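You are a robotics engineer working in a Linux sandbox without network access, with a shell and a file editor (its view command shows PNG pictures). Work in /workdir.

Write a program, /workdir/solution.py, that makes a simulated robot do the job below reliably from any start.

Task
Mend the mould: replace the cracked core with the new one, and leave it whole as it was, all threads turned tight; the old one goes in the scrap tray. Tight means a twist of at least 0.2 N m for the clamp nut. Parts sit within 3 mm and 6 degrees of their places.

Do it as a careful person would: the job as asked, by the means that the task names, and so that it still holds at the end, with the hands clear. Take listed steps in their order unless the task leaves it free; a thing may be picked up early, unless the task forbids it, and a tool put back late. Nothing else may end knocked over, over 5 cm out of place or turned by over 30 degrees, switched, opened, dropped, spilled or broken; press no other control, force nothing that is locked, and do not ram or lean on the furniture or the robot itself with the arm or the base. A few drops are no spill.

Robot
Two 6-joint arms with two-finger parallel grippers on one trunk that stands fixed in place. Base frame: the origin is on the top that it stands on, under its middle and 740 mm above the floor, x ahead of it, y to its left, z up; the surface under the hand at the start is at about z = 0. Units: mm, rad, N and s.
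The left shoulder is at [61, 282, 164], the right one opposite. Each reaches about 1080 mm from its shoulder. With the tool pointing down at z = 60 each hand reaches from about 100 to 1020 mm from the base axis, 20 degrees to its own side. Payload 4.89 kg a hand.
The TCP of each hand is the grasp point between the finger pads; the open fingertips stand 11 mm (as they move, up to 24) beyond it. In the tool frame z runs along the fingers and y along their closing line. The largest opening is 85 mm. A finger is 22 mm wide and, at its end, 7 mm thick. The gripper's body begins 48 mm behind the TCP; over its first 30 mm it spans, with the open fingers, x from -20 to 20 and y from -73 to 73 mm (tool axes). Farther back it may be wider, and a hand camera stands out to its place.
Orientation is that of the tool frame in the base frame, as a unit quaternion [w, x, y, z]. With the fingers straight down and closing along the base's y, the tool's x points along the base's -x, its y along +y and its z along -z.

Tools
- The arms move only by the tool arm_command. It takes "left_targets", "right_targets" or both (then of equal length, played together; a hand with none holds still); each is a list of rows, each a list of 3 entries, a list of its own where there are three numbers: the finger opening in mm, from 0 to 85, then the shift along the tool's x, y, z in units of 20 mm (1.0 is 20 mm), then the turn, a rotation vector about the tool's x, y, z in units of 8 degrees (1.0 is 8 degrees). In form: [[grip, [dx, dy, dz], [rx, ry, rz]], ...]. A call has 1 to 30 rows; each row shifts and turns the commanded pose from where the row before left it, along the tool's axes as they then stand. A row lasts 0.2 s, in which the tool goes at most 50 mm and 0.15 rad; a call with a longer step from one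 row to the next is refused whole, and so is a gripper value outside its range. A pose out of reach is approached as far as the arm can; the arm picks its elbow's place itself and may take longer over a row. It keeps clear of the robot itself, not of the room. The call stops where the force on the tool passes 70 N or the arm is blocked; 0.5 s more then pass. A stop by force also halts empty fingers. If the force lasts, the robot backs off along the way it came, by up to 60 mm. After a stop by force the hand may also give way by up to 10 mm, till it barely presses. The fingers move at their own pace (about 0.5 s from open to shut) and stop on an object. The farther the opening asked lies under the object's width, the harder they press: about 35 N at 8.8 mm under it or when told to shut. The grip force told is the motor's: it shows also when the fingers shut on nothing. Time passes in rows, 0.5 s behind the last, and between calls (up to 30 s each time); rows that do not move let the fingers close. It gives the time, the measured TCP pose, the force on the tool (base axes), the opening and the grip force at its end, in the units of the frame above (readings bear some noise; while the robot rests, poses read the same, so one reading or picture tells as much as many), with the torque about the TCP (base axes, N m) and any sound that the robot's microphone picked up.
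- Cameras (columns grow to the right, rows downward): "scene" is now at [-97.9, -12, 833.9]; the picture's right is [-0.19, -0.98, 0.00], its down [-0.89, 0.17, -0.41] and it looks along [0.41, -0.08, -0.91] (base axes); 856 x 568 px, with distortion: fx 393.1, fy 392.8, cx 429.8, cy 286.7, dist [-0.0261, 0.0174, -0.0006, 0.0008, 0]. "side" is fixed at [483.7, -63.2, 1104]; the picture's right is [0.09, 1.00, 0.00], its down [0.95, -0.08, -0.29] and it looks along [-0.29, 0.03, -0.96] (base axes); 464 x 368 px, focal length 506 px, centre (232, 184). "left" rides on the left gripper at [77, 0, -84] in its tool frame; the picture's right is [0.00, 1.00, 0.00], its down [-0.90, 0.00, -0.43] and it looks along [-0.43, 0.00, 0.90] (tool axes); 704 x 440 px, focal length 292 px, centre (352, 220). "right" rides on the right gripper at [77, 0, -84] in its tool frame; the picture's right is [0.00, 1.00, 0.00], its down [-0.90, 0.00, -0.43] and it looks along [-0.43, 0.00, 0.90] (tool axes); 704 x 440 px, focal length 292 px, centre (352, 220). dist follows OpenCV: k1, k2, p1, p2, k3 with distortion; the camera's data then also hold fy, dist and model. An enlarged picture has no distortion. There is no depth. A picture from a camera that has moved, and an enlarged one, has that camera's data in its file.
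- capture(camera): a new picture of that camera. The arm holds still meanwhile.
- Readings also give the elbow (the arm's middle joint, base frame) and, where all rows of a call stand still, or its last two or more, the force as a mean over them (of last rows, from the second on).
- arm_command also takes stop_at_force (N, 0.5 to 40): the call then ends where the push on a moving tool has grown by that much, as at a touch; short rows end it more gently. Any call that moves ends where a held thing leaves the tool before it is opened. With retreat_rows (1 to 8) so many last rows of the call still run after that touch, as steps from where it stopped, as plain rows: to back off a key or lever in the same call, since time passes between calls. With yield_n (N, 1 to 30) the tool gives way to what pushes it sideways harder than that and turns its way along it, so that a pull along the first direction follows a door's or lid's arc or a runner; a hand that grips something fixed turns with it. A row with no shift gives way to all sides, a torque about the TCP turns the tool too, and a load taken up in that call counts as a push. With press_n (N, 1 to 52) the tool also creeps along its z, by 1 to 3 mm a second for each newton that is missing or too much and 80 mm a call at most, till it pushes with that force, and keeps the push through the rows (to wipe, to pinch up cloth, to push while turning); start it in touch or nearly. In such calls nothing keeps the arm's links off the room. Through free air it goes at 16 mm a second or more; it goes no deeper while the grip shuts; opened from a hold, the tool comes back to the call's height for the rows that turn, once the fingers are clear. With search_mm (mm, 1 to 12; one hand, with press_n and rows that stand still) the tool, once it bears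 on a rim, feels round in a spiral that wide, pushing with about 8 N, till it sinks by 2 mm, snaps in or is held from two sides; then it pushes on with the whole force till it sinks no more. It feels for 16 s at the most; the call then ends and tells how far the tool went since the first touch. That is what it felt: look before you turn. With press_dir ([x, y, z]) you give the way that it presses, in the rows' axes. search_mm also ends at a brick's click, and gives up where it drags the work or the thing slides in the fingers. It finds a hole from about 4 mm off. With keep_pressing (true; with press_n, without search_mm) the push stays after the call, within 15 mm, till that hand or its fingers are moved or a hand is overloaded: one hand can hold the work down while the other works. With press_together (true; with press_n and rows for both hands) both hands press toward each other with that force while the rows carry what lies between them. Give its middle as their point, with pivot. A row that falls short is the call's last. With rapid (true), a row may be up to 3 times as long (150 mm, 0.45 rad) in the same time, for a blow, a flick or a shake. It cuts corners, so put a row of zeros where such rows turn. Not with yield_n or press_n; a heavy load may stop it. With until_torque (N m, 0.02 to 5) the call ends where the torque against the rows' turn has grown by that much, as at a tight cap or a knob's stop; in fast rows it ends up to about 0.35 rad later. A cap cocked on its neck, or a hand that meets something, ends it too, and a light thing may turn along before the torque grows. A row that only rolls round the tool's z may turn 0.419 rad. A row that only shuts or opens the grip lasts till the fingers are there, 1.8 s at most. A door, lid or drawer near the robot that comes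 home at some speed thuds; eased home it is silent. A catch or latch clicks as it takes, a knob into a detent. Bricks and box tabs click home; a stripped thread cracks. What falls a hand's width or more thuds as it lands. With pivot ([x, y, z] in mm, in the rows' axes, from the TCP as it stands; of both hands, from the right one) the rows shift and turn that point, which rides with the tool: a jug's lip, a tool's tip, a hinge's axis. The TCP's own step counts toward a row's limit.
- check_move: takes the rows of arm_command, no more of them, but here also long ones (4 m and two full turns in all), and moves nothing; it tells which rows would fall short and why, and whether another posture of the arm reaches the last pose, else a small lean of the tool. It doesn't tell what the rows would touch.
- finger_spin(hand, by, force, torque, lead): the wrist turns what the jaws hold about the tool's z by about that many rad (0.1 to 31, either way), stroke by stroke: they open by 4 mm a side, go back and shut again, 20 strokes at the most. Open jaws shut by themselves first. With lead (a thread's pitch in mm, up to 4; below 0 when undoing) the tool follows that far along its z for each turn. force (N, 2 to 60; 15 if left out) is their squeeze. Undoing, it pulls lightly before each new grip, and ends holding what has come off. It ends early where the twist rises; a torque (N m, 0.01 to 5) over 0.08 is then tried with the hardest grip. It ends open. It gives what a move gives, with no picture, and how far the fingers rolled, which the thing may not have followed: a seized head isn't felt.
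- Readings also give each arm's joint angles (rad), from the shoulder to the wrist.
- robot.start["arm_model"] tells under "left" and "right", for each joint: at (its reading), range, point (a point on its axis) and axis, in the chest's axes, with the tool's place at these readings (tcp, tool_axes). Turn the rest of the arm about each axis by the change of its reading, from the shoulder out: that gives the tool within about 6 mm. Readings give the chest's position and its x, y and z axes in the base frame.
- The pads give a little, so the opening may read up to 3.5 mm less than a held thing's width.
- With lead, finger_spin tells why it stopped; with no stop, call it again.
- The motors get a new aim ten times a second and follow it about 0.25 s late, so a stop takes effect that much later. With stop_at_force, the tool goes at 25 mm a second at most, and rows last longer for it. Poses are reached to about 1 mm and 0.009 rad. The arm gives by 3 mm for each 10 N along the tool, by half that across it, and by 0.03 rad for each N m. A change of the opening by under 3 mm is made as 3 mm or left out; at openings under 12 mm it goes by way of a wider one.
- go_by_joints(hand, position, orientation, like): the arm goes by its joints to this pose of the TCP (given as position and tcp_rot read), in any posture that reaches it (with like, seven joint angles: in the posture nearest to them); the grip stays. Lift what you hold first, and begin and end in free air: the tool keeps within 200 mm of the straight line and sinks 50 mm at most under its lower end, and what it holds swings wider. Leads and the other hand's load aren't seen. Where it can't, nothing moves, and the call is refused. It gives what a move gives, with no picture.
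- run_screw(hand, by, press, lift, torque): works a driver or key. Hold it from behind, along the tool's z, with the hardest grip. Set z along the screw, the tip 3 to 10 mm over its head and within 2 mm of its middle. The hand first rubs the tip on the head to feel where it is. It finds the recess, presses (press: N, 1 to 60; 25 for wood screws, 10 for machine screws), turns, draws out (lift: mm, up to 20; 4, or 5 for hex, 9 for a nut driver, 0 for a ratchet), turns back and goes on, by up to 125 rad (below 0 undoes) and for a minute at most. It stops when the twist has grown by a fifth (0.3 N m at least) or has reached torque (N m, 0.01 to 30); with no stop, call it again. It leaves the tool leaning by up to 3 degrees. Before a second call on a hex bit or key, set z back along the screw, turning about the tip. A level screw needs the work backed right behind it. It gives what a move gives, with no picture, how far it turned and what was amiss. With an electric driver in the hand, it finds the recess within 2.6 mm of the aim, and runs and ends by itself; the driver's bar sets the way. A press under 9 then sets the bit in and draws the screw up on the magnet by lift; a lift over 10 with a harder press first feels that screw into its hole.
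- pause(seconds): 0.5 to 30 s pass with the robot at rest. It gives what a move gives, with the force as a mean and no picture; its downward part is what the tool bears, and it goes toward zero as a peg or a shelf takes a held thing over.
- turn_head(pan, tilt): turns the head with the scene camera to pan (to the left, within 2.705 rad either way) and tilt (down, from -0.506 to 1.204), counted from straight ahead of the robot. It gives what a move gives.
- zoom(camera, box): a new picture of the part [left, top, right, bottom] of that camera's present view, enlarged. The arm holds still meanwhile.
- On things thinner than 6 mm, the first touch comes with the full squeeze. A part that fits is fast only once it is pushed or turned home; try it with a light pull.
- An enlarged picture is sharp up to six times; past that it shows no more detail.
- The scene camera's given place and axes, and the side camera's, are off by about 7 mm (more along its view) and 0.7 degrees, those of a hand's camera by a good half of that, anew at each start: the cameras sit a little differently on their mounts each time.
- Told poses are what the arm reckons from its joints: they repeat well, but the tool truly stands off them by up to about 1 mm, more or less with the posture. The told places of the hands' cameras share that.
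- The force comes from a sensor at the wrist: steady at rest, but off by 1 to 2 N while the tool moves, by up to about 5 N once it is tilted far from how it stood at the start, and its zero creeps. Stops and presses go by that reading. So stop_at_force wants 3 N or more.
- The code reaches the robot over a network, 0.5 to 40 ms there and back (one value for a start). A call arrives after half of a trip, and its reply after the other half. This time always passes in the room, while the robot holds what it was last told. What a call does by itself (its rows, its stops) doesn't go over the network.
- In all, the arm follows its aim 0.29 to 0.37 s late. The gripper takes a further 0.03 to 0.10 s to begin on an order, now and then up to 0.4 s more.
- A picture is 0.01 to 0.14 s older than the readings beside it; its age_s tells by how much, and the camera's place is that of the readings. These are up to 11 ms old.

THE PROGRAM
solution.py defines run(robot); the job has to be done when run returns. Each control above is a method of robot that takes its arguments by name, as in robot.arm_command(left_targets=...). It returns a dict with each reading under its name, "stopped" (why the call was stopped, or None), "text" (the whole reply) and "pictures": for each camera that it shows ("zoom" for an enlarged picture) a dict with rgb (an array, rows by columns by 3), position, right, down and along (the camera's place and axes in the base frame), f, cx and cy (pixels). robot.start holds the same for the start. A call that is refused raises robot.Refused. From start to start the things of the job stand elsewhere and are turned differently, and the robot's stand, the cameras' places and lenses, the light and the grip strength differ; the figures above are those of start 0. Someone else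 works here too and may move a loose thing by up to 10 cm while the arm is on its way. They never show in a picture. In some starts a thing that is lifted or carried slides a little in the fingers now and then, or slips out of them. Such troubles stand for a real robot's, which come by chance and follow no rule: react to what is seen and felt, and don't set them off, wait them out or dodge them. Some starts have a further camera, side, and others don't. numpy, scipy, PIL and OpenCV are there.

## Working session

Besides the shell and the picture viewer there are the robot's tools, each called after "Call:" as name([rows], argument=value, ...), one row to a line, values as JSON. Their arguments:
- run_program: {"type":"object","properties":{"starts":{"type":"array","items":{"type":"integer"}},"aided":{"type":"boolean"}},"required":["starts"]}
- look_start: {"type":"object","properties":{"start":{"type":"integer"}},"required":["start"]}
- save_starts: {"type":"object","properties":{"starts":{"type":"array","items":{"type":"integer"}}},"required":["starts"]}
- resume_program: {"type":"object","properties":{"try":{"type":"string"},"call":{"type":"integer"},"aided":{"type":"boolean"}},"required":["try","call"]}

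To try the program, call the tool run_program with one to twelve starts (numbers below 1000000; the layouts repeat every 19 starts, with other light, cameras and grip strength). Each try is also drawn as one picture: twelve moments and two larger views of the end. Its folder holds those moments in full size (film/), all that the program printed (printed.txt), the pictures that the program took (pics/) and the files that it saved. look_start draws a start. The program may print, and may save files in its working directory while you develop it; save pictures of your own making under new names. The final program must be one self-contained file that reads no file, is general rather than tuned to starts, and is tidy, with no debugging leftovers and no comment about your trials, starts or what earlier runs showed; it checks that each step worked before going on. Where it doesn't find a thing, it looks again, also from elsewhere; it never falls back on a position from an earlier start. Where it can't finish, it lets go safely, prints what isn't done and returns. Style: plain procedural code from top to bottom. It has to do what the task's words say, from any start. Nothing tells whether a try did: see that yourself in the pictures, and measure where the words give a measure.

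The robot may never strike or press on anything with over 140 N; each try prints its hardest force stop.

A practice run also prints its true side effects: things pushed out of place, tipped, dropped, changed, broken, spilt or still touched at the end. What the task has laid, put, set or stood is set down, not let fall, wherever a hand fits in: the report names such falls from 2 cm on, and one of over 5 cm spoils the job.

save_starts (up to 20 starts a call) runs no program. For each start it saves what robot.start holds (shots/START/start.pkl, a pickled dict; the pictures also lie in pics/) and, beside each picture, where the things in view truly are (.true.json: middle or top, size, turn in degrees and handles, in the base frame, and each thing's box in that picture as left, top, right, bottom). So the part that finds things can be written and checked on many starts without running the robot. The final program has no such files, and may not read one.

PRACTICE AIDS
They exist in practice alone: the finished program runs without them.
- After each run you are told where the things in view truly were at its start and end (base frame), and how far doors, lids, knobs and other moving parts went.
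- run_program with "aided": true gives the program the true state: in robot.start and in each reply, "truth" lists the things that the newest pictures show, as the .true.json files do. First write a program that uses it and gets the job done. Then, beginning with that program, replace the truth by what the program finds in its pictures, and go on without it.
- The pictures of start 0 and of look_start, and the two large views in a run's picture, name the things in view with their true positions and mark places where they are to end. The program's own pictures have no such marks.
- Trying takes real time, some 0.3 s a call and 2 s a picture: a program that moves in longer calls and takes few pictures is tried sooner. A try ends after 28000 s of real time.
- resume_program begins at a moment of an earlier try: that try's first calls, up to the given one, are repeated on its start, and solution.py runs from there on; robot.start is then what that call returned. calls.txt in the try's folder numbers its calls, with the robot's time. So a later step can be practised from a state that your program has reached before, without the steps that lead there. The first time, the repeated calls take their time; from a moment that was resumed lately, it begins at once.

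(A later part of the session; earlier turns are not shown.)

```bash
cd /workdir/dev; cat p3.py
```

```text
# ---------------------------------------------------------------- looking about

def survey_view(number):
    x, y, yaw = SURVEY[number]
    travel([x, y, SURVEY_HEIGHT, yaw, 0.0], 85)
    return look()


def lookouts(known):
    """Pictures from above a thing's last known place, then from all over the bench."""
    for yaw in yaws_at(known["xy"], 120.0, aim()[3]) if known else ():
        if travel([*known["xy"], 230.0, yaw, 0.0], 85):
            yield look()
    for number in range(len(SURVEY)):
        yield survey_view(number)


def views_of_mould(xy):
    """Pictures of a place on the mould, from one of its long sides and then from the other."""
    for yaw in yaws_at(xy, 180.0, world["mould"][2] + 90):
        if travel([*xy, 172.0, yaw, 0.0], 85):
            yield look()


def views_of(name, xy, floor):
    """Close pictures of a place from up to three sides."""
    boxes, views, used = obstacles(name), [], []
    boxes = boxes[gaps(xy[None], boxes)[0] > 0]
    for back, z in ((15, floor + 95), (15, max(floor + 110, 170)), (90, max(floor + 110, 170)), (15, 250)):
        for yaw in yaws_at(xy, 30.0):
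            pose = np.array([*(xy - back * unit(yaw)), z, yaw, 0.0])
            if (len(views) < 3 and all(abs(wrapped(yaw - other)) > 80 for other in used)
                    and in_sight([*xy, floor + 10], pose[:3] + orient(yaw) @ CAMERA_PLACE, boxes) and travel(pose, 85)):
                views.append(look())
                used.append(yaw)
    return views


def examine(name, places):
    """Note the pose of a nut or core, if close pictures show it near the places (xy, floor); tells whether they do."""
    xy, most = places[0][0], len(places) + 3
    views = views_of(name, *places[0])
    if len(views) < 2:
        return False
    for place, level in (hint for view in views for hint in hints(name, view)):
        if np.linalg.norm(place - xy) < 60 and all(level != z or np.linalg.norm(place - p) > 8 for p, z in places):
            places = places + [(place, level)]
    others = [thing["xy"] for other, thing in world["things"].items() if other != name and "bore" in KINDS[other]]
    fits = [fit_pose(views, KINDS[name], *place) for place in places[:most]]
    fits = [(value, pose) for value, pose in fits
            if value > 1.15 and all(np.linalg.norm(pose[:2] - other) > 15 for other in others)]
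    if fits:
        pose = max(fits, key=lambda fit: fit[0])[1]
        note(name, "examined", pose[:2], *pose[2:])
    return bool(fits)


def search(name, upright=True):
    """Look for a thing all over the bench; a nut or core may also lie in any pose, and on other things."""
    known, small, tried = world["things"].get(name), "bore" in KINDS[name], []
    if (upright or not small) and any(spot(name, [view]) for view in lookouts(known)):
        return
    for view in lookouts(known) if small else ():
        fresh = [hint for hint in hints(name, view) if all(np.linalg.norm(hint[0] - xy) > 20 for xy in tried)]
        for xy, floor in fresh[:2]:
            tried.append(xy)
            if examine(name, [(xy, floor)]):
                return
    raise Failed("the %s is not to be found" % name)


def note_home(name, floor):
    note(name, "seated", world["seats"][name], world["mould"][2], floor=floor)


def locate(name):
    """Find a part again that may have fallen, be it back on its pin or anywhere else."""
    kind, seat = KINDS[name], world["seats"][name]
    if np.linalg.norm(world["things"][name]["xy"] - seat) < 60:
        checks = [shows_home(view, name, kind["seat"]) for view in views_of_mould(seat)]
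        if checks and all(checks):
            note_home(name, kind["seat"])
            return
        beside = [(seat + 22 * unit(turn), PLATE["seat"]) for turn in range(0, 360, 60) if kind is CORE]
        if kind is not PLATE and examine(name, [(seat, kind["seat"]), *beside]):
            thing = world["things"][name]
            if thing["lean"] == 0 and np.linalg.norm(thing["xy"] - seat) < 3:
                note_home(name, kind["seat"])
            return
    search(name, upright=False)


def note_closed_mould():
    for name, along in (("first nut", -STUD_OFFSET), ("second nut", STUD_OFFSET), ("cavity plate", 0.0),
                        ("cracked core", -POCKET_OFFSET), ("sound core", POCKET_OFFSET)):
        world["seats"][name] = on_mould(along)
        note_home(name, NUT_SEAT if KINDS[name] is NUT else KINDS[name]["seat"])


def find_everything():
    """Survey the bench, measure the mould and the camera's mount, and find the tray and the new core."""
    views, close = [survey_view(0)], []
    if fold_left_arm() and fold_left_arm():
        raise Failed("the left arm could not be moved out of the way")
    for number in range(1, len(SURVEY)):
        views.append(survey_view(number))
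        if number >= 2:
            world["mould"], world["leaflet"] = find_mould(views), find_leaflet(views)
            if world["mould"] is not None and world["leaflet"] is not None:
                break
    if world["mould"] is None:
        raise Failed("the mould is not to be found")
    note_closed_mould()
    for z in (175.0, 195.0):
        for yaw in sorted(yaws_at(on_mould(0), 90.0, world["mould"][2]), reverse=z > 185):
            if travel([*on_mould(0), z, yaw, 0.0]):
                close.append(look())
        if calibrate(close) < 1.0:
            break
    else:
        raise Failed("the mould could not be measured")
    note_closed_mould()
    world["views"] = [place_camera(view) for view in views + close]
    for name in ("scrap tray", "new core"):
        if not spot(name, world["views"]):
            search(name)


def find_cracked_core():
    """Tell the cracked core from the sound one by its rust brown colour."""
    seats = [world["seats"][name] for name in ("cracked core", "sound core")]
    places = np.array([(*xy, 0.0) for xy in seats])
    for view in views_of_mould(on_mould(0)):
        rust = share([view], "rust", rings((6, 9), CORE["seat"] + CORE["size"][2]), places)
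        if abs(rust[0] - rust[1]) > 0.4:
            world["seats"]["cracked core"] = world["seats"]["new core"] = seats[rust.argmax()]
            world["seats"]["sound core"] = seats[rust.argmin()]
            note_home("cracked core", CORE["seat"])
            note_home("sound core", CORE["seat"])
            return
    raise Failed("neither core looks cracked")


# ---------------------------------------------------------------- picking up

def righting_tilt(thing, pose):
    """The tilt of the hand at which a thing stands upright, once it is taken in this pose; None if there is none."""
    skew = abs(wrapped(pose[3] - thing["yaw"]))
    if thing["lean"] % 180 and 20 < skew < 160:
        return None
    return wrapped(pose[4] - (thing["lean"] if skew < 90 else -thing["lean"]) - 15.0) + 15.0


def take_hold(name):
    """Shut the fingers on a thing and note how it sits in them; returns whether they hold it."""
    kind, thing = KINDS[name], world["things"][name]
    set_grip(0)
    if not grips(kind):
        set_grip(kind["opening"])
        return False
    if "bore" in kind and thing["lean"] == 0 and thing["how"] != "seated":
        hole = centre_of_hole(look(), thing["xy"], kind["bore"], thing["floor"] + kind["size"][2], 3.0)
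        thing["xy"] = thing["xy"] if hole is None else hole
    (pose, rot), tilt = measured(), righting_tilt(thing, aim())
    middle = resting(kind, [*thing["xy"], thing["yaw"], thing["lean"], thing["floor"]])[0]
    state["load"] = {"name": name, "kind": kind, "middle": rot.T @ (middle - pose[:3]) * [1, 0, 1],
                     "tilt": aim()[4] if tilt is None else tilt, "turn": pose[3] - thing["yaw"],
                     "upright": thing["lean"] == 0}
    del world["things"][name]
    return True


def let_go(kind, rise):
    state["load"] = None
    set_grip(kind["opening"])
    move(z=aim()[2] + rise, step=15.0, rest=2)


def reach_round(name, yaws):
    """Bring the open fingers down round a part on the mould; returns whether they got there."""
    kind, thing = KINDS[name], world["things"][name]
    over = thing["floor"] + kind["size"][2] + 14 + tip_reach(kind["opening"])
    if not any(travel([*thing["xy"], over, yaw, 0.0], kind["opening"]) for yaw in yaws):
        raise Failed("there is no way to the " + name)
    line_up(thing["xy"])
    return feel_to(thing["floor"] + kind["hang"], 6.0, 4.0) < 2.0


def grip_afresh(xy, z, yaw):
    """Open the fingers round a nut, turn the wrist back to yaw and shut them; returns whether they find the nut."""
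    set_grip(38)
    start = np.array([*xy, z, aim()[3], 0.0])
    play([start, *line(start, np.array([*xy, z, yaw, 0.0]), 35.0, 23.0)])
    set_grip(0)
    return grips(NUT)


def unscrew(name):
    """Turn a nut off its stud, a full sweep of the wrist at a time; returns whether the hand holds it free."""
    thing = world["things"][name]
    first, last = heading(thing["xy"]) - ROLL_RANGE, heading(thing["xy"]) + ROLL_RANGE
    z, loose = thing["floor"] + NUT["hang"], NUT["seat"] + NUT["hang"]
    if not reach_round(name, [first]):
        return False
    for stroke in range(12):
        if not grip_afresh(thing["xy"], z, first):
            return False
        if stroke == 0:
            move(yaw=first + 24, turn=4.0)
        z = min(z + PITCH * (last - first) / 360, loose)
        move(z=z, yaw=last, turn=23.0)
        if z > loose - 1.5 and feel_to(z + 5, 4.0, 1.5) < 0.1:
            thing["floor"] = aim()[2] - NUT["hang"]
            return take_hold(name)
    raise Failed("the %s does not come off" % name)


def take_from_mould(name):
    """Free a part from its place on the mould and draw it clear of its pin; returns whether the hand holds it."""
    kind, xy = KINDS[name], world["seats"][name]
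    yaws = sorted(yaws_at(xy, 180.0, world["mould"][2]), key=lambda yaw: abs(yaw - world["mould"][2]))
    if not (unscrew(name) if kind is NUT else reach_round(name, yaws) and take_hold(name)):
        let_go(kind, 40.0)
        locate(name)
        return False
    if feel_to(kind["pin"] + 14 + kind["hang"], 30.0, 5.0) > 2.0:
        let_go(kind, 40.0)
        raise Failed("the %s sticks" % name)
    return True


def grasp_cost(kind, thing, pose, failed):
    """What speaks against a grasp: it is askew, it has failed before, or it cannot stand the thing upright."""
    needed, skew = righting_tilt(thing, pose), wrapped(pose[3] - thing["yaw"])
    cost = 15 * sum(abs(wrapped(2 * (pose[3] - other[3]))) < 50 and pose[4] == other[4] for other in failed)
    if thing["lean"] % 180:
        cost += 10 * abs(np.sin(np.radians(2 * skew)))
    if kind is PLATE:
        cost += 15 * (abs(skew) > 90)
    elif kind is not SCRAP:
        cost += 90 if needed is None else 0.8 * max(needed - TILTS[-1], TILTS[0] - needed, 0)
    return cost


def grasps(name, failed):
    """Poses for taking a loose thing, best first."""
    kind, thing = KINDS[name], world["things"][name]
    middle, frame = resting(kind, [*thing["xy"], thing["yaw"], thing["lean"], thing["floor"]])
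    pads = middle + (kind["hang"] - PAD_DEPTH - kind["size"][2] / 2) * frame[:, 2]
    spacing, tilts, shifts = (180.0, [0], [0]) if kind is PLATE else (15.0, TILTS, (0, -7, 7))
    shape, boxes, choices = hand_shape(kind["opening"]), obstacles(name), []
    for yaw, tilt, shift in product(yaws_at(thing["xy"], spacing, thing["yaw"]), tilts, shifts):
        pose = np.array([*(pads + [*(shift * unit(yaw)), 0] - PAD_DEPTH * orient(yaw, tilt)[:, 2]), yaw, tilt])
        pose[2] = max(pose[2], thing["floor"] + 3.0 + depth(pose, shape))
        choices.append((pose, grasp_cost(kind, thing, pose, failed) + abs(shift) * 1.5))
    top = [*thing["xy"], thing["floor"] + kind["size"][2]]
    return ranked(choices, shape, boxes[boxes[:, 5] > thing["floor"] + 2], top)


def take_from_bench(name, failed):
    """Take a loose thing, going by a fresh look at it; returns whether the hand holds it."""
    kind, thing = KINDS[name], world["things"][name]
    pose = approach(grasps(name, failed), kind["opening"], max(SAFE_HEIGHT, thing["floor"] + kind["size"][2] + 18))
    if pose is None:
        raise Failed("the %s is out of reach" % name)
    if thing["how"] == "spotted":
        if not spot(name, [look()]):
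            search(name)
            return False
        shift, turn = (world["things"][name][key] - thing[key] for key in ("xy", "yaw"))
        if np.linalg.norm(shift) > 3.5 or kind is PLATE and abs(turn) > 4:
            return False
        pose = pose + [*shift, 0.0, turn if kind is PLATE else 0.0, 0.0]
        move(xy=pose[:2], yaw=pose[3])
    line_up(pose[:2])
    hover = aim()[2]
    if feel_to(pose[2], 6.0, 5.0) < 2.0 and take_hold(name):
        return True
    failed.append(pose)
    move(z=hover, step=15.0)
    search(name, upright=False)
    return False


def pick_up(name):
    failed = []
    for _ in range(8):
        if take_from_mould(name) if world["things"][name]["how"] == "seated" else take_from_bench(name, failed):
            return
    raise Failed("the %s could not be picked up" % name)


# ---------------------------------------------------------------- putting down

def holding_pose(xy, floor, yaw, tilt=0.0):
    """The hand's pose when what it carries rests at xy on that floor."""
    load = state["load"]
    middle = resting(load["kind"], [*xy, yaw, tilt - load["tilt"], floor])[0]
    return np.array([*(middle - orient(yaw, tilt) @ load["middle"]), yaw, tilt])


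def load_place():
    pose = aim()
    return (pose[:3] + orient(pose[3], pose[4]) @ state["load"]["middle"])[:2]


def parking_poses(tilt, avoid):
    """Poses that set the load down on bare mat close by, with room all round, best first."""
    kind, here = state["load"]["kind"], aim()
    ample = 25 if kind is PLATE else 40 if state["load"]["upright"] else 60
    length, width, _ = kind["size"]
    shape, boxes = np.concatenate([hand_shape(kind["opening"]), load_shape()]), obstacles()
    if kind is NUT:
        boxes = np.concatenate([boxes, placed([(0, 0, 90, 130, 20)], on_mould(0), world["mould"][2])])
    places = np.array([(x, y, yaw) for x in range(120, 500, 20) for y in range(-340, 340, 20)
                       if np.linalg.norm((x, y) - ARM_BASE[HAND]) > 310
                       and all(np.linalg.norm((x, y) - xy) > 70 for xy in avoid)
                       for yaw in range(-90, 241, 30)], float)
    places = places[gaps(places, boxes).min(1) > width + 12]
    outline = grid(np.linspace(-length - 10, length + 10, 7), np.linspace(-width - 10, width + 10, 4), 0.0)
    bare = np.max([rate(lambda p: share([view], "mat", outline, p, 1.0), places) for view in world["views"]], 0)
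    places = places[bare > 0.9]
    away = np.linalg.norm(places[:, :2] - here[:2], axis=1) + np.abs(places[:, 2] - here[3]) / 3
    rated = []
    for index in away.argsort():
        xy, yaw = places[index, :2], places[index, 2]
        if abs(yaw - heading(xy)) > ROLL_RANGE - 15:
            continue
        pose = holding_pose(xy, 0.0, yaw, tilt)
        points = hand_points(pose, shape)
        room, lowest = min(clearance(points, boxes), ample), points[:, 2].min()
        if room > 12 and lowest > -8:
            rated.append((8 * room - away[index], room, at_height(pose, pose[2] - lowest)))
        if sum(entry[1] == ample for entry in rated) >= 24:
            break
    return [pose for _, _, pose in sorted(rated, key=lambda entry: -entry[0])]


def set_aside():
    """Set the load down on the bench, as upright as the hand can turn it; returns whether it stands upright."""
    load, avoid, touches = state["load"], [], [0.0]
    name, kind = load["name"], load["kind"]
    for _ in range(4):
        pose = approach(parking_poses(np.clip(load["tilt"], TILTS[0], TILTS[-1]), avoid), kind["opening"])
        if pose is None:
            break
        hover = aim()[2]
        feel_to(pose[2] - 14, 4.0, 4.0)
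        early = aim()[2] - pose[2]
        if early < 11 or any(abs(early - touch) < 3 for touch in touches):
            note(name, "spotted", load_place(), pose[3] - load["turn"])
            let_go(kind, hover - aim()[2] + 5)
            if not (load["upright"] and spot(name, [look()])):
                search(name, upright=False)
            return world["things"][name]["lean"] == 0 and world["things"][name]["floor"] == 0
        avoid.append(load_place())
        touches.append(early)
        move(z=hover, step=15.0)
    raise Failed("there is no free place for the " + name)


def put_in_tray():
    """Set the load on the tray's floor; returns whether it is seen there."""
    name, kind = state["load"]["name"], state["load"]["kind"]
    tray, boxes = world["things"]["scrap tray"], obstacles()
    places = [tray["xy"] + along * unit(tray["yaw"]) + across * unit(tray["yaw"] + 90)
              for along, across in ((0, 0), (25, 0), (-25, 0), (25, 12), (-25, 12), (25, -12), (-25, -12))]
    choices = [(holding_pose(xy, TRAY_FLOOR, yaw, tilt), np.linalg.norm(xy - tray["xy"]) / 10)
               for xy in places for yaw in yaws_at(xy, 30.0, tray["yaw"]) for tilt in TILTS[:5]]
    shape = np.concatenate([hand_shape(kind["opening"]), load_shape()])
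    pose = approach(ranked(choices, shape, boxes[boxes[:, 5] > TRAY_FLOOR]), kind["opening"], 64.0)
    if pose is None:
        raise Failed("the scrap tray is out of reach")
    if not spot("scrap tray", [look()]):
        search("scrap tray")
    if np.linalg.norm(world["things"]["scrap tray"]["xy"] - tray["xy"]) > 9 or np.linalg.norm(aim()[:2] - pose[:2]) > 5:
        return False
    hover = aim()[2]
    feel_to(pose[2] - 14, 4.0, 4.0)
    if aim()[2] > pose[2] + 14:
        move(z=hover, step=15.0)
        search("scrap tray")
        return False
    xy = load_place()
    note(name, "examined", xy, floor=TRAY_FLOOR)
    let_go(kind, 70.0)
    view, place = look(), np.array([[*xy, 0.0]])
    if not (share([view], "red", rings([26], TRAY_FLOOR), place)[0] > 0.3
            and share([view], kind["stands_out"], rings((5, 9), TRAY_FLOOR + 18), place)[0] > 0.3):
        search("scrap tray")
        search(name, upright=False)
    return world["things"][name]["floor"] == TRAY_FLOOR


def lower_onto_seat():
    """Lower the load over its pin; returns whether it came to rest on its seat."""
    load = state["load"]
    kind, xy = load["kind"], world["seats"][load["name"]]
    if kind is NUT:
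        yaws = [heading(xy) + ROLL_RANGE]
    elif kind is PLATE:
        yaws = yaws_at(xy, 360.0, world["mould"][2] + load["turn"])
    else:
        yaws = yaws_at(xy, 180.0, world["mould"][2])
    for yaw in yaws:
        pose = holding_pose(xy, kind["seat"], yaw)
        hover = pose[2] + kind["pin"] + 14 - kind["seat"]
        if travel(at_height(pose, hover)):
            line_up(pose[:2])
            feel_to(pose[2] - 5, kind["force"], 2.5)
            if aim()[2] > pose[2] + 2.5:
                play([aim()] * 3, press_n=kind["force"] + 4, search_mm=3)
            if aim()[2] < pose[2] + kind["slack"]:
                return True
            move(z=hover, step=8.0)
            break
    return False


def screw_down(xy):
    """Run a nut down its stud, a full sweep of the wrist at a time; returns whether it stands the full twist."""
    first, last, seated = heading(xy) + ROLL_RANGE, heading(xy) - ROLL_RANGE, NUT_SEAT + NUT["hang"]
    state["load"] = None
    for _ in range(13):
        if not grip_afresh(xy, seated + 2.4, first):
            break
        if ("torque" in move(z=seated + 0.4, yaw=last, turn=23.0, until_torque=0.15)
                and grip_afresh(xy, seated + 0.3, heading(xy) + 40)
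                and "torque" in move(yaw=aim()[3] - 60, turn=2.2, until_torque=TWIST)):
            return True
    return False


def fit_on_mould():
    """Put the load at its place on the mould, a nut turned tight; returns whether it is seen there."""
    load = state["load"]
    name, kind = load["name"], load["kind"]
    if not (load["upright"] and load["tilt"] == 0 and lower_onto_seat()):
        set_aside()
        return False
    xy, floor = world["seats"][name], NUT_SEAT if kind is NUT else kind["seat"]
    fast = kind is not NUT or screw_down(load_place())
    note_home(name, floor)
    let_go(kind, 35.0)
    if fast and any(shows_home(view, name, floor) for view in views_of_mould(xy)):
        return True
    locate(name)
    return False


def bring(name, put):
    """Take a thing and have 'put' set it down, until that tells that it is where it belongs."""
    for _ in range(12):
        try:
            if not state["load"]:
                pick_up(name)
            if put():
                return
        except Dropped:
            note(name, "examined", load_place(), aim()[3] - state["load"]["turn"])
            let_go(KINDS[name], 30.0)
            locate(name)
    raise Failed("the %s could not be put in its place" % name)


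# ---------------------------------------------------------------- the job

def withdraw():
    """Put down whatever is still held and lift the open hand clear."""
    try:
        if state["load"]:
            set_aside()
    except (Failed, Dropped):
        holding, state["load"] = state["load"] and grips(state["load"]["kind"]), None
        if holding:
            feel_to(20.0, 4.0, 5.0)
    set_grip(min(85.0, max(44.0, float(reading("opening")) + 18)))
    move(z=max(aim()[2], 240.0))


def run(robot):
    state.update(robot=robot, reply=robot.start, aim={}, rot={}, grip={"left": 85, "right": 85}, load=None,
                 mount=np.zeros(6), tint=(0.0, 0.0, 140.0))
    world.update(mould=None, leaflet=None, things={}, seats={}, views=[])
    resync("left")
    resync("right")
    left_to_do = ["cracked core into the scrap tray", "new core into its pocket", "cavity plate back on",
                  "first nut tight", "second nut tight"]
    try:
        find_everything()
        for name in ("first nut", "second nut", "cavity plate"):
            bring(name, set_aside)
        find_cracked_core()
        bring("cracked core", put_in_tray)
        left_to_do.pop(0)
        for name in ("new core", "cavity plate", "first nut", "second nut"):
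            bring(name, fit_on_mould)
            left_to_do.pop(0)
        print("Done: the mould is whole with the new core, and the cracked one is in the scrap tray.")
    except (Failed, robot.Refused) as reason:
        print("Stopped: %s. Not done: %s." % (reason, "; ".join(left_to_do)))
    withdraw()
```

```bash
cd /workdir/dev; cat p2.py; cat hooks.py x2.py lg.sh t7.py t9.py
```

```text
# ---------------------------------------------------------------- pictures

def place_camera(view):
    """Set the camera's place and axes from the told ones and the mount's measured error."""
    place, axes = view["told"]
    view["place"] = place + axes @ state["mount"][:3]
    view["axes"] = axes @ Rotation.from_rotvec(state["mount"][3:]).as_matrix()
    return view


def project(view, points):
    local = (points - view["place"]) @ view["axes"]
    return view["centre"] + view["f"] * local[..., :2] / np.maximum(local[..., 2:], 1.0)


def on_level(view, pixels, z):
    """The places at height z that these pixels look at."""
    flat = (np.asarray(pixels, float) - view["centre"]) / view["f"]
    rays = np.concatenate([flat, np.ones_like(flat[..., :1])], -1) @ view["axes"].T
    return (view["place"] + rays * (z - view["place"][2]) / np.minimum(rays[..., 2:], -0.05))[..., :2]


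def ramp(value, low, high):
    return np.clip((value - low) / (high - low), 0.0, 1.0)


def finger_mask(view, shape, pose, opening):
    """1 where the gripper does not stand in the camera's way."""
    mask, tip, half = np.ones(shape, np.uint8), tip_reach(opening), opening / 2.0
    finger = np.concatenate([grid((-12, 12), (half - 1, half + 9), tip + 1),
                             grid((-12, 12), (half - 2, half + 14), tip - 38)])
    link = np.concatenate([grid((-18, 18), (half - 6, half + 20), tip - 34), grid((20, 0), (8, 85), -50)])
    palm = grid((24, 0), (-70, 70), -44)
    for part in (finger, finger * [1, -1, 1], link, link * [1, -1, 1], palm):
        corners = project(view, pose[:3] + part @ orient(pose[3], pose[4]).T)
        cv2.fillConvexPoly(mask, cv2.convexHull(corners.round().astype(np.int32)), 0)
    return cv2.erode(mask, np.ones((7, 7), np.uint8)).astype(np.float32)


def develop(picture, pose, opening):
    """Turn a picture into layers that tell how much each pixel looks like each material."""
    view = place_camera({"told": (np.array(picture["position"], float),
                                  np.array([picture[k] for k in ("right", "down", "along")], float).T),
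                         "f": float(picture["f"]), "centre": np.array([picture["cx"], picture["cy"]]) - 0.5})
    rgb = np.asarray(picture["rgb"], np.float32)
    red, green, blue = cv2.split(cv2.GaussianBlur(rgb, (0, 0), 0.9) + 6.0)
    warm, yellow = np.log(red / green), np.log(green / blue)
    mat = (warm < -0.2) & (yellow > 0.03) & (green > 60)
    if mat.mean() > 0.1:
        state["tint"] = (np.median(warm[mat]) - MAT_COLOUR[0], np.median(yellow[mat]) - MAT_COLOUR[1],
                         np.median(green[mat]))
    warm, yellow, level = warm - state["tint"][0], yellow - state["tint"][1], green / state["tint"][2]
    glare = ramp(np.minimum(red, green), 235, 255)
    grey = ramp(warm, -0.16, -0.08) * ramp(warm, 0.24, 0.14) * ramp(np.abs(yellow - 0.04), 0.3, 0.2)
    brass = np.maximum(ramp(yellow - warm, 0.12, 0.3) * ramp(warm, -0.12, -0.04) * ramp(yellow, 0.2, 0.4),
                       glare * ramp(yellow, 0.0, 0.15))
    slope = np.hypot(*np.gradient(np.log(cv2.GaussianBlur(rgb.mean(2), (0, 0), 0.9) + 12.0)))
    layers = {
        "free": finger_mask(view, green.shape, pose, opening),
        "light": cv2.GaussianBlur(rgb[..., 0], (0, 0), 0.6) + 12.0,
        "edges": ramp(slope, 0.015, 0.07),
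        "mat": ramp(np.hypot(warm - MAT_COLOUR[0], yellow - MAT_COLOUR[1]), 0.2, 0.12) * ramp(level, 0.15, 0.25),
        "bare": ramp(warm - 0.5 * yellow, -0.31, -0.2),
        "brass": brass,
        "gold": np.maximum(brass, ramp(yellow, 0.35, 0.6) * ramp(warm, 0.45, 0.33)),
        "copper": ramp(warm, 0.2, 0.35) * ramp(yellow, 0.25, 0.4) * ramp(level, 0.15, 0.3),
        "red": ramp(warm, 0.3, 0.5) * ramp(yellow, 0.35, 0.25),
        "rust": (ramp(warm, 0.12, 0.22) * ramp(yellow, 0.1, 0.2) * ramp(warm - yellow, 0.4, 0.25)
                 * ramp(level, 1.2, 0.9)),
        "brown": (ramp(warm + 0.5 * yellow, 0.12, 0.22) * ramp(warm - yellow, 0.45, 0.3) * ramp(level, 1.0, 0.75)
                  * ramp(yellow, 0.6, 0.45)),
        "steel": np.maximum(grey * ramp(level, 0.25, 0.4), glare),
        "paper": grey * ramp(level, 0.55, 0.75),
        "black": ramp(level, 0.7, 0.5) * ramp(warm, -0.22, -0.14) * ramp(warm, 0.25, 0.15)}
    view.update({name: layer.astype(np.float32) for name, layer in layers.items()})
    return view


def look():
    picture = state["robot"].capture(camera=HAND)["pictures"][HAND]
    return develop(picture, measured()[0], float(reading("opening")))


def rings(radii, z, count=12, at=(0.0, 0.0)):
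    return np.array([(*(at + r * unit(360.0 * (i + 0.5 * k) / count)), z)
                     for k, r in enumerate(radii) for i in range(count)])


def share(views, layer, points, poses, need=0.6):
    """The layer's mean over a thing's points for each pose (x, y, yaw); NaN where too few are in sight."""
    c, s = np.cos(np.radians(poses[:, 2:])), np.sin(np.radians(poses[:, 2:]))
    places = np.stack(np.broadcast_arrays(poses[:, :1] + c * points[:, 0] - s * points[:, 1],
                                          poses[:, 1:2] + s * points[:, 0] + c * points[:, 1], points[:, 2]), -1)
    total = weight = 0.0
    for view in views:
        pixels = project(view, places).astype(np.float32)
        free = cv2.remap(view["free"], pixels, None, cv2.INTER_NEAREST)
        total = total + (free * cv2.remap(view[layer], pixels, None, cv2.INTER_LINEAR,
                                          borderMode=cv2.BORDER_REPLICATE)).sum(1)
        weight = weight + free.sum(1)
    return np.where(weight >= need * len(points), total / np.maximum(weight, 1e-6), np.nan)


def poses_around(pose, reach, step, turn=0.0, turn_step=1.0):
    shifts = np.arange(-np.floor(reach / step), reach / step + 1e-6) * step
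    turns = np.arange(-np.floor(turn / turn_step), turn / turn_step + 1e-6) * turn_step
    return np.asarray(pose, float) + np.stack(np.meshgrid(shifts, shifts, turns), -1).reshape(-1, 3)


def rate(score, poses):
    values = [score(poses[i:i + 8000]) for i in range(0, len(poses), 8000)]
    return np.nan_to_num(np.concatenate([np.zeros(0), *values]), nan=-1.0)


def best_fit(score, poses, step, turn_step=0.0, rounds=3):
    """The pose that scores highest, refined between the given ones, and its score."""
    for _ in range(rounds):
        best = poses[rate(score, poses).argmax()]
        step, turn_step = step / 2.0, turn_step / 2.0
        poses = poses_around(best, 2 * step, step, 2 * turn_step, turn_step or 1.0)
    values = rate(score, poses)
    return poses[values.argmax()], float(values.max())


def seeds(view, mask, z, step, turns=(0.0,)):
    """Poses on a grid, wherever the mask's pixels fall on the level z over the bench."""
    rows, columns = np.nonzero(mask & (view["free"] > 0))
    cells = np.unique((on_level(view, np.stack([columns, rows], -1), z) / step).round(), axis=0) * step
    cells = cells[(cells[:, 0] > BENCH[0]) & (cells[:, 0] < BENCH[1]) & (np.abs(cells[:, 1]) < BENCH[2])]
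    return np.array([(*cell, turn) for cell in cells for turn in turns]).reshape(-1, 3)


def hole_edge(view, radius, z, poses, width=0.8):
    """How much darker it is just inside a circle than just outside it, from 0 to 1."""
    inner = share([view], "light", rings([radius - width], z, 24), poses, 1.0)
    outer = share([view], "light", rings([radius + width], z, 24), poses, 1.0)
    return 1.0 - inner / outer


def centre_of_hole(view, xy, radius, z, reach):
    pose, value = best_fit(lambda poses: hole_edge(view, radius, z, poses),
                           poses_around([*xy, 0.0], reach, 0.5), 0.5)
    return pose[:2] if value > 0.15 else None


# ---------------------------------------------------------------- finding things

def find_leaflet(views):
    """The middle of the leaflet's foot and the way it leans, from those views that face it."""
    views = [view for view in views if view["axes"][0, 2] > 0.3]
    lean = np.array([np.cos(np.radians(63.0)), 0.0, np.sin(np.radians(63.0))])

    def sheet(places):
        return np.array([up * lean + [0.0, aside, 0.0] for aside, up in places])

    inside = sheet([(a, 5) for a in range(-200, 201, 25)] + [(a, up) for a in (-204, 204) for up in range(20, 200, 25)])
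    outside = np.concatenate([grid([-7], range(-200, 201, 25), 0),
                              sheet([(a, up) for a in (-218, 218) for up in range(20, 200, 25)])])
    body = sheet([(a, up) for a in range(-180, 181, 60) for up in range(20, 200, 50)])

    def score(poses):
        return (share(views, "paper", inside, poses) + share(views, "mat", outside, poses)
                + 1.0 - share(views, "mat", body, poses)) / 3.0

    poses = np.array([(x, y, yaw) for x in range(150, 660, 8) for y in range(-400, 520, 40)
                      for yaw in range(-45, 46, 3)], float)
    pose = poses[rate(score, poses).argmax()]
    poses = np.concatenate([poses_around([*(pose[:2] + aside * unit(pose[2] + 90)), pose[2]], 6, 3, 3, 1.5)
                            for aside in range(-160, 161, 10)])
    pose, value = best_fit(score, poses, 4.0, 1.5)
    return pose if value > 0.65 else None


def mould_score(view, poses):
    nuts = [share([view], "brass", rings((7, 11), NUT_TOP, 8, (side * STUD_OFFSET, 0)), poses) for side in (-1, 1)]
    ring = share([view], "black", rings((15, 22), 111), poses)
    sprue = share([view], "steel", rings([5.5], SPRUE_TOP, 8), poses)
    return (nuts[0] * nuts[1]) ** 0.5 * (0.7 * ring + 0.3 * sprue)


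def find_mould(views):
    """The closed mould, by its two brass nuts and the black ring between them."""
    best = (None, 0.5)
    for view in views:
        dark = cv2.morphologyEx((view["black"] > 0.5).astype(np.uint8), cv2.MORPH_CLOSE, np.ones((15, 15)))
        poses = seeds(view, dark > 0, 111, 5.0)
        poses = poses[rate(lambda p: share([view], "black", rings((15, 22), 111), p)
                           * share([view], "steel", rings([4.0], SPRUE_TOP, 6), p), poses) > 0.25]
        if len(poses):
            poses = np.concatenate([poses + [0, 0, yaw] for yaw in range(0, 180, 4)])
            best = max(best, best_fit(lambda p: mould_score(view, p), poses, 5.0, 4.0), key=lambda fit: fit[1])
    return best[0]


def mould_marks(view):
    """The stud ends and the sprue's bore as (along, z, pixel), as far as they are in sight."""
    pose, value = best_fit(lambda p: mould_score(view, p), poses_around(world["mould"], 24, 3, 6, 3), 3.0, 3.0)
    marks = []
    for along, z, radius in ((-STUD_OFFSET, NUT_TOP, 4.3), (STUD_OFFSET, NUT_TOP, 4.3), (0.0, SPRUE_TOP, 2.1)):
        xy = pose[:2] + along * unit(pose[2])
        layer, radii = ("brass", (7, 10, 12)) if along else ("steel", (4, 6, 7))
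        xy = best_fit(lambda p: share([view], layer, rings(radii, z), p) * hole_edge(view, radius, z, p),
                      poses_around([*xy, 0.0], 9, 0.75), 0.75, rounds=0)[0][:2]
        xy = centre_of_hole(view, xy, radius, z, 1.0) if value > 0.4 else None
        if xy is not None:
            marks.append((along, z, project(view, np.array([*xy, z]))))
    return marks


def calibrate(views):
    """Solve for the camera's mount and the mould's place together; returns the misfit in pixels."""
    sightings = [(view, mould_marks(view)) for view in views]
    if sum(len(marks) >= 2 for _, marks in sightings) < 3:
        return np.inf

    def misses(values):
        state["mount"], world["mould"] = values[:6], values[6:]
        found = [project(place_camera(view), np.array([*on_mould(along), z])) - pixel
                 for view, marks in sightings for along, z, pixel in marks]
        return np.concatenate([*found, values[:3] / 12.0, values[3:6] / 0.02])

    fit = least_squares(misses, [*state["mount"], *world["mould"]], loss="soft_l1", f_scale=0.7,
                        x_scale=[1, 1, 1, 0.01, 0.01, 0.01, 1, 1, 1])
    return float(np.percentile(np.abs(misses(fit.x)[:-6]), 80))


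def find_trays(view):
    """The red tray as a list of (pose, score), empty unless its outline is well in view."""
    def walls(out, z):
        ends = [grid([side * (65 + out)], np.linspace(-40, 40, 9), z) for side in (-1, 1)]
        return ends + [grid(np.linspace(-55, 55, 9), [side * (50 + out)], z) for side in (-1, 1)]

    def score(poses):
        sides = []
        for inner, upper, lower in zip(zip(walls(-3, 32), walls(-7, 2)), walls(3, 32), walls(3, 0)):
            beyond = np.fmin(share([view], "red", upper, poses, 0.2), share([view], "red", lower, poses, 0.2))
            sides.append(share([view], "red", np.concatenate(inner), poses, 0.2) - beyond)
        return np.nan_to_num(sides, nan=0.4).mean(0)

    red = cv2.erode((view["red"] > 0.5).astype(np.uint8), np.ones((7, 7))) > 0
    places = seeds(view, red, 16.0, 8.0)
    if len(places) < 30:
        return []
    pose, value = best_fit(score, poses_around([*np.median(places, 0)[:2], 90.0], 42, 6, 90, 7.5), 6.0, 7.5)
    return [(pose, value)] if value > 0.8 else []


def find_plates(view, yaw):
    """The cavity plate on the bench as a list of (pose, score), turned as near to yaw as its shape allows."""
    def ring(poses):
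        return share([view], "black", rings((15, 22), 41), poses)

    def score(poses):
        bushes = [share([view], "copper", rings((10, 12.5), 36, 8, (side * STUD_OFFSET, 0)), poses) for side in (-1, 1)]
        return ring(poses) * np.sqrt(np.fmax(*bushes) * np.fmin(*bushes))

    poses = seeds(view, view["steel"] > 0.5, 46, 4.0)
    poses = poses[rate(ring, poses) > 0.6]
    if not len(poses):
        return []
    pose, value = best_fit(score, np.concatenate([poses + [0, 0, yaw + t] for t in range(-90, 90, 4)]), 4.0, 4.0)
    middle = centre_of_hole(view, pose[:2], 2.1, 46, 4.0)
    if value < 0.6 or middle is None:
        return []
    ends = [(side, centre_of_hole(view, middle + side * STUD_OFFSET * unit(pose[2]), 7.3, 36, 5.0)) for side in (-1, 1)]
    way = sum((side * (end - middle) for side, end in ends if end is not None), unit(pose[2]) * 1e-3)
    return [(np.array([*middle, pose[2] + wrapped(np.degrees(np.arctan2(way[1], way[0])) - pose[2])]), value)]


def peaks(poses, values, least, apart):
    """The poses that score over 'least' and higher than their neighbours, as a list of (pose, score)."""
    found, values = [], values.copy()
    while len(poses) and values.max() > least:
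        best = values.argmax()
        found.append((poses[best], float(values[best])))
        values[np.linalg.norm(poses[:, :2] - poses[best, :2], axis=1) < apart] = 0.0
    return found


def find_round_parts(view, kind, floor=0.0):
    """All nuts or cores that stand upright on the level given, as a list of (pose, score)."""
    top, radius, bore = floor + kind["size"][2], kind["radius"], kind["bore"]
    face = rings((bore + 2.5, radius - 2.5), top)
    sectors = np.array_split(rings([bore + 2.5], top, 16), 8)

    def score(poses):
        dimmest = np.min([share([view], "light", sector, poses, 1.0) for sector in sectors], 0)
        hole = 1.0 - share([view], "light", rings([bore * 0.4], top, 4), poses) / dimmest
< truncated 49 characters >w], kind["colour"], rings([radius + 5.0], top, 16), poses, 0.4)
        return share([view], kind["colour"], face, poses, 0.9) * ramp(hole, 0.05, 0.35) * ramp(edge, 0.0, 0.6)

    light = view["light"]
    pits = (light < 0.85 * cv2.blur(light, (21, 21))) & (cv2.blur(view[kind["colour"]], (21, 21)) > 0.15)
    poses = seeds(view, pits, top, 1.5)
    holes = [(centre_of_hole(view, pose[:2], bore, top, 1.5), value)
             for pose, value in peaks(poses, rate(score, poses), 0.5, radius)]
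    return [(np.array([*xy, 0.0]), value) for xy, value in holes if xy is not None]


def in_sight(point, eye, boxes):
    return clearance(np.linspace(point, eye, 60), boxes) > 0


def spot(name, views):
    """Note where a thing stands upright on the bench, if one of the views shows it; returns whether one does."""
    kind, known = KINDS[name], world["things"].get(name)
    boxes, sightings = obstacles(name), []
    for view in views:
        if kind is TRAY:
            sightings += find_trays(view)
        elif kind is PLATE:
            sightings += find_plates(view, known["yaw"])
        else:
            for pose, value in find_round_parts(view, kind):
                behind = on_level(view, project(view, np.array([*pose[:2], kind["size"][2]])), 14.0)
                around = share([view], "mat", rings([kind["radius"] + 14], kind["size"][2], 16), pose[None], 0.3)[0]
                if in_sight([*behind, 14.0], view["place"], boxes) and around > 0.3:
                    sightings.append((pose, value))
    if not sightings:
        return False
    pose = max(sightings, key=lambda s: s[1] - (np.linalg.norm(s[0][:2] - known["xy"]) / 500 if known else 0))[0]
    note(name, "spotted", pose[:2], pose[2])
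    return True


def hints(name, view):
    """Places where a nut or core may lie in any pose, as a list of (xy, floor), the likeliest first."""
    kind, boxes, found = KINDS[name], obstacles(name), []
    layer = kind["stands_out"]
    for floor in FLOORS:
        def score(poses):
            return (share([view], layer, rings((5, 9), floor + 12), poses)
                    - share([view], layer, rings([26], floor + 12, 16), poses, 0.4))

        poses = seeds(view, view[layer] > 0.5, floor + 12, 4.0)
        blobs = peaks(poses, rate(score, poses), 0.4, 24.0)
        if kind is CORE and floor > TRAY_FLOOR:
            blobs += [(pose, 0.5 * value) for pose, value in find_round_parts(view, kind, floor)]
        found += [(value, pose[:2], floor) for pose, value in blobs if floor_under(pose[None], boxes)[0] == floor
                  and in_sight([*pose[:2], floor + 14], view["place"], boxes)]
    return [(xy, floor) for _, xy, floor in sorted(found, key=lambda hint: -hint[0])]


def resting(kind, pose):
    """The middle and the axes of a part at (x, y, bearing, lean, floor) that rests on that floor."""
    frame = Rotation.from_euler("ZY", pose[2:4], degrees=True).as_matrix()
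    rise = max(radius * abs(frame[2, 0]) - end * frame[2, 2] for radius, *ends in kind["sections"] for end in ends)
    return np.array([*pose[:2], pose[4] + rise]), frame


def likeness(views, kind, pose):
    """How well a nut or core in this pose matches the colours and the edges in the views."""
    middle, frame = resting(kind, pose)
    turns = np.radians(np.arange(0, 360, 15))[:, None]
    spokes, total = np.cos(turns) * frame[:, 0] + np.sin(turns) * frame[:, 1], []
    thin, wide = (cv2.getStructuringElement(cv2.MORPH_ELLIPSE, (size, size)) for size in (3, 11))
    for view in views:
        centre = project(view, middle).round()
        faces, upper = np.zeros((2, 101, 101), np.uint8)
        near = 1 if (view["place"] - middle) @ frame[:, 2] > 0 else -1
        end = near * kind["size"][2] / 2
        for number, (radius, *ends) in enumerate((*kind["sections"][::near], (kind["bore"], end, end))):
            rims = project(view, middle + radius * spokes + np.reshape(ends, (2, 1, 1)) * frame[:, 2])
            rims = ((rims - centre + 50) * 16).astype(np.int32)
            lit = (spokes[:, 2] > 0.3) | (np.array([[-1], [1]]) * frame[2, 2] > 0.3)
            cv2.fillConvexPoly(faces, cv2.convexHull(rims.reshape(-1, 2)), 2 * number + 1, shift=4)
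            cv2.fillConvexPoly(faces, cv2.convexHull(rims[max(near, 0)]), 2 * number + 2, shift=4)
            cv2.fillConvexPoly(upper, cv2.convexHull(rims[lit]), 1, shift=4)
        seen, sharp, free = (cv2.getRectSubPix(view[layer], (101, 101), tuple(centre))
                             for layer in (kind["stands_out"], "edges", "free"))
        whole = np.minimum(faces, 1)
        inside, outside, edges = (mask * free / (mask.sum() + 1) for mask in (
            upper - cv2.erode(upper, wide), cv2.dilate(whole, wide) - whole,
            cv2.morphologyEx(faces, cv2.MORPH_GRADIENT, thin) > 0))
        total.append((seen * (inside - outside) + 1.5 * sharp * edges).sum())
    return float(np.mean(total))


def climb(score, pose, steps):
    """The nearest peak of the score from a pose, as (score, pose)."""
    best = score(pose)
    for scale in (1.0, 0.5, 0.25):
        for step in scale * np.diag(steps)[np.nonzero(steps)]:
            for sign in (1, -1):
                while (value := score(pose + sign * step)) > best:
                    best, pose = value, pose + sign * step
    return best, pose


def fit_pose(views, kind, xy, floor):
    """The best match for a nut or core near xy as (score, pose): upright, upside down, on its side or propped up."""
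    def score(pose):
        return likeness(views, kind, pose)

    turns = [(0, 0), (0, 180), *((bearing, kind["on_side"]) for bearing in range(0, 360, 30)),
             *((bearing, 35) for bearing in range(0, 360, 60))]
    fits = sorted((climb(score, np.array([*xy, *turn, floor], float), (3, 3, 0, 0, 0)) for turn in turns),
                  key=lambda fit: -fit[0])
    fits = [climb(score, pose, (2, 2, 16, 10, 0) if pose[3] == 35 else (2, 2, 12, 0, 0)) for _, pose in fits[:6]]
    value, pose = max(fits, key=lambda fit: fit[0])
    if abs(pose[3]) < 12:
        pose[3] = 0.0
    return value, pose


def shows_bore(view, xy, z, bore, within=1.8):
    hole = centre_of_hole(view, xy, bore, z, 5.0)
    return hole is not None and np.linalg.norm(hole - xy) < within


def shows_home(view, name, floor):
    """Whether a view shows a part upright at its place on the mould, with its foot at that height."""
    kind, xy = KINDS[name], world["seats"][name]
    top = floor + kind["size"][2]
    if kind is PLATE:
        return shows_bore(view, xy, top, 2.1, 2.5) and all(
            shows_bore(view, on_mould(side * STUD_OFFSET), NUT_SEAT, 7.3) for side in (-1, 1))
    face = rings((kind["bore"] + 2.5, kind["radius"] - 2.5), top)
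    return (share([view], kind["colour"], face, np.array([[*xy, 0.0]]))[0] > 0.5
            and (kind is SCRAP or shows_bore(view, xy, top, kind["bore"])))


# ---- development hooks
import json,time,traceback,functools
np.set_printoptions(precision=1, suppress=True, linewidth=200)
_logf=open('log.txt','w')
def _log(*a):
    print(f"[{state['reply']['t']:.1f} c{state.get('calls',0)}]"+'  '*state.get('depth',0),*a,file=_logf);_logf.flush()
class _Robot:
    def __init__(s,r):s.r=r;s.start=r.start;s.Refused=r.Refused
    def __getattr__(s,n):
        f=getattr(s.r,n)
        def g(**k):
            state['calls']=state.get('calls',0)+1
            r=f(**k)
            if n=='capture':
                p=r['pictures'][k['camera']];state['n']=state.get('n',0)+1
                tag=traceback.extract_stack()[-3].name if len(traceback.extract_stack())>3 else ''
                nm=f"d{state['n']:03d}_{tag}"
                cv2.imwrite(nm+'.png',np.asarray(p['rgb'])[...,::-1])
                d={a:(v.tolist() if hasattr(v,'tolist') else v) for a,v in p.items() if a!='rgb'}
                d.update(load=state['load'] and state['load']['name'],truth=r.get('truth',[]),pose=measured()[0].tolist(),opening=state['reply']['right_opening'],mount=list(map(float,state['mount'])),
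                    world=json.loads(json.dumps({a:v for a,v in world.items() if a!='views'},default=lambda o:o.tolist())))
                json.dump(d,open(nm+'.json','w'))
                state['truth']=[t for t in r.get('truth',[]) if 'centre' in t]
                _log('PIC',nm,' '.join(f"{t['name'][:7]}{[int(c) for c in t['centre']]}"+(f"T{t['tilt']}" if t['tilt']>2 else '') for t in state['truth'] if t['name'] in('clamp nut','new core','cracked core','cavity plate','scrap tray')))
            elif n=='arm_command':
                h='left' if 'left_targets' in k else 'right';o={a:v for a,v in k.items() if 'targets' not in a}
                old=state['reply'];state['reply']=r
                if o or r['stopped']:
                    _log('cmd',o,'m',measured(h)[0],'F',r[h+'_wrist_force'],'Tz',r[h+'_torque'][2],'o',r[h+'_opening'],(r['stopped'] or '')[:200 if 'search_mm' in o else 75])
                    if 'search_mm' in o:_log(r['text'][:500].replace('\n',' '))
                if r['stopped'] and 'left the tool' in r['stopped']:print('SLIP',state['load'] and state['load']['name'],r['t'],measured()[0])
            elif n=='check_move' and 'short' in r['text']:_log('chk',r['text'][:130])
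            return r
        return g
def _wrap(name,show=lambda r:r):
    f=globals()[name]
    def g(*a,**k):
        args=[x for x in a if isinstance(x,(str,int,float,np.ndarray))]
        _log('>',name,*args);state['depth']=state.get('depth',0)+1
        try:r=f(*a,**k)
        except BaseException as e:
            state['depth']-=1;_log('!',name,type(e).__name__,e);raise
        state['depth']-=1
        if r is not None:_log('<',name,show(r))
        return r
    globals()[name]=g
for _n in 'search locate examine pick_up take_from_mould take_from_bench set_aside bring lower_onto_seat find_cracked_core put_in_tray fit_on_mould screw_down approach withdraw'.split():
    _wrap(_n)
_wrap('calibrate',lambda r:(round(r,2),state['mount'][:3],np.degrees(state['mount'][3:]),world['mould']))
_wrap('find_leaflet');_wrap('take_hold',lambda r:(r,state['load'] and (state['load']['middle'],state['load']['tilt']),state['reply']['right_opening'],state['reply']['right_grip_force']))
def _quiet(name,show):
    f=globals()[name]
    def g(*a,**k):
        t=time.process_time();r=f(*a,**k);s=show(r,*a)
        if s is not None:_log(name,s,f'{time.process_time()-t:.1f}s')
        return r
    globals()[name]=g
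_quiet('spot',lambda r,name,views:(name,r,world['things'][name]['xy'] if r else ''))
_quiet('hints',lambda r,*a:[(xy.round().tolist(),f) for xy,f in r[:5]])
_quiet('fit_pose',lambda r,*a:(round(r[0],2),r[1]))
_quiet('shows_home',lambda r,v,name,floor:(name,floor,bool(r)))
_quiet('parking_poses',lambda r,*a:len(r))
_quiet('plan_route',lambda r,*a:('NONE',a[0]) if r is None else [p.round().tolist() for p in r] if state['load'] else None)
_run=run
def run(robot):
    _run(_Robot(robot))
    print('t',round(state['reply']['t']),'calls',state['calls'],'cpu',round(time.process_time()))

# ---- fault injection
import random
_inj=dict(n=0,per={})
_play=play
def play(poses,rest=0,hand=HAND,**o):
    load=state['load']
    if load and not o and len(poses)>3 and traceback.extract_stack()[-2].name=='travel':
        if 'seed' not in _inj:_inj['seed']=random.seed(int(abs(state['mount'][0])*1e6))
        name=load['name'];key=(name,traceback.extract_stack()[-3].name)
        if _inj['per'].get(name,0)<PER and _inj['n']<MAXN and random.random()<P_DROP.get(name.split()[-1],0) and load['tilt']==0 and load['upright']:
            boxes=obstacles()
            near=[gaps(p[None,:2],boxes).min() for p in poses]
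            ok=[i for i,g in enumerate(near) if name!='cavity plate' or gaps(poses[i][:3]+load_shape()@orient(*poses[i][3:]).T,boxes).min()>12]
            if ok:
                k=random.choices(ok,[4 if near[i]<10 else 1 for i in ok])[0]
                _inj['n']+=1;_inj['per'][name]=_inj['per'].get(name,0)+1
                _play(poses[:k+1])
                print('INJECT',name,aim().round());_log('INJECT',name,aim())
                state['load']=None;set_grip(load['kind']['opening']);state['load']=load
                raise Dropped
    return _play(poses,rest,hand,**o)
# usage: lg.sh run from to
awk -v a=$2 -v b=$3 '{t=substr($1,2)+0; if(t>=a&&t<=b)print}' runs/$1/log.txt | grep -v "until_torque': 0.15\|> approach\|> take_hold" | sed -E 's/ +/ /g; s/(PIC d[0-9]+)_[a-z_]+/\1/; s/stopped in row.*/STOP/; s/ Tz [-0-9.]+//; s/\.0([],])/\1/g' | cut -c1-${4:-170}
import sys,time;sys.path.insert(0,'/workdir/dev')
from ds import *
exec(open('/workdir/dev/p1.py').read()+open('/workdir/dev/p2.py').read()+open('/workdir/dev/p3.py').read())
np.set_printoptions(precision=1,suppress=True,linewidth=200)
def dv(f):
    d=loadd(f);state.update(mount=np.array(d['mount']),load=None);state.setdefault('tint',(0,0,140))
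    w=d['world'];world.update(mould=np.array(w['mould']),leaflet=None if w['leaflet'] is None else np.array(w['leaflet']),things={k:dict(dict(lean=0,how='spotted'),**{a:(np.array(b) if isinstance(b,list) else b) for a,b in t.items()}) for k,t in w['things'].items()},seats={k:np.array(v) for k,v in w.get('seats',{}).items()})
    v=develop(d,d['pose'],d['opening']);v['d']=d;return v
if __name__=='__main__':
    from fallen import cases
    for i,c in enumerate(cases()):
        t=c['t'];name={'clamp nut':'first nut','new core':'new core','cracked core':'cracked core'}[t['name']]
        out=[]
        for f in c['files'][:3]:
            v=dv(f);world['things']={}
            for u in v['d']['truth']:
                if 'centre' not in u or np.linalg.norm(np.array(u['centre'])-t['centre'])<3:continue
                n={'clamp nut':'second nut','cavity plate':'cavity plate','scrap tray':'scrap tray','new core':'new core','cracked core':'cracked core'}.get(u['name'])
                if n:note(n,'spotted',u['centre'][:2],u['yaw'] if n in('scrap tray',) else u['yaw'],0,round(u['foot_top_z'][0]) if abs(u['foot_top_z'][0])>2 else 0)
            if 'cavity plate' in world['things'] and world['things']['cavity plate']['floor']>60:world['things']['cavity plate'].update(yaw=world['mould'][2],floor=70)
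            note('sound core','seated',on_mould(26),0,0,60)
            t0=time.time();H=hints(name,v)
            out.append(f"{time.time()-t0:.1f}s "+' '.join(f"{np.linalg.norm(xy-t['centre'][:2]):.0f}@{fl:.0f}" for xy,fl in H[:4]))
        print(i,t['name'],round(t['centre'][2]),round(t['tilt']),' | '.join(out))
from t7 import *
for r,name,p in (('021_start16','cracked core',[291,13.2,159,102,0]),('021_start18','cracked core',[353,134.5,339,102,0]),('021_start7','first nut',[156.5,17.2,69,90,0])):
    v=dv(sorted(glob.glob(f'/workdir/runs/{r}/d*.png'))[-1]);state['aim']={'right':v['d']['pose']}
    note(name,'examined',p[:2],*p[2:]);t=time.time();G=grasps(name,[]);print(r,len(G),[g.round().tolist() for g in G[:4]],time.time()-t)
```

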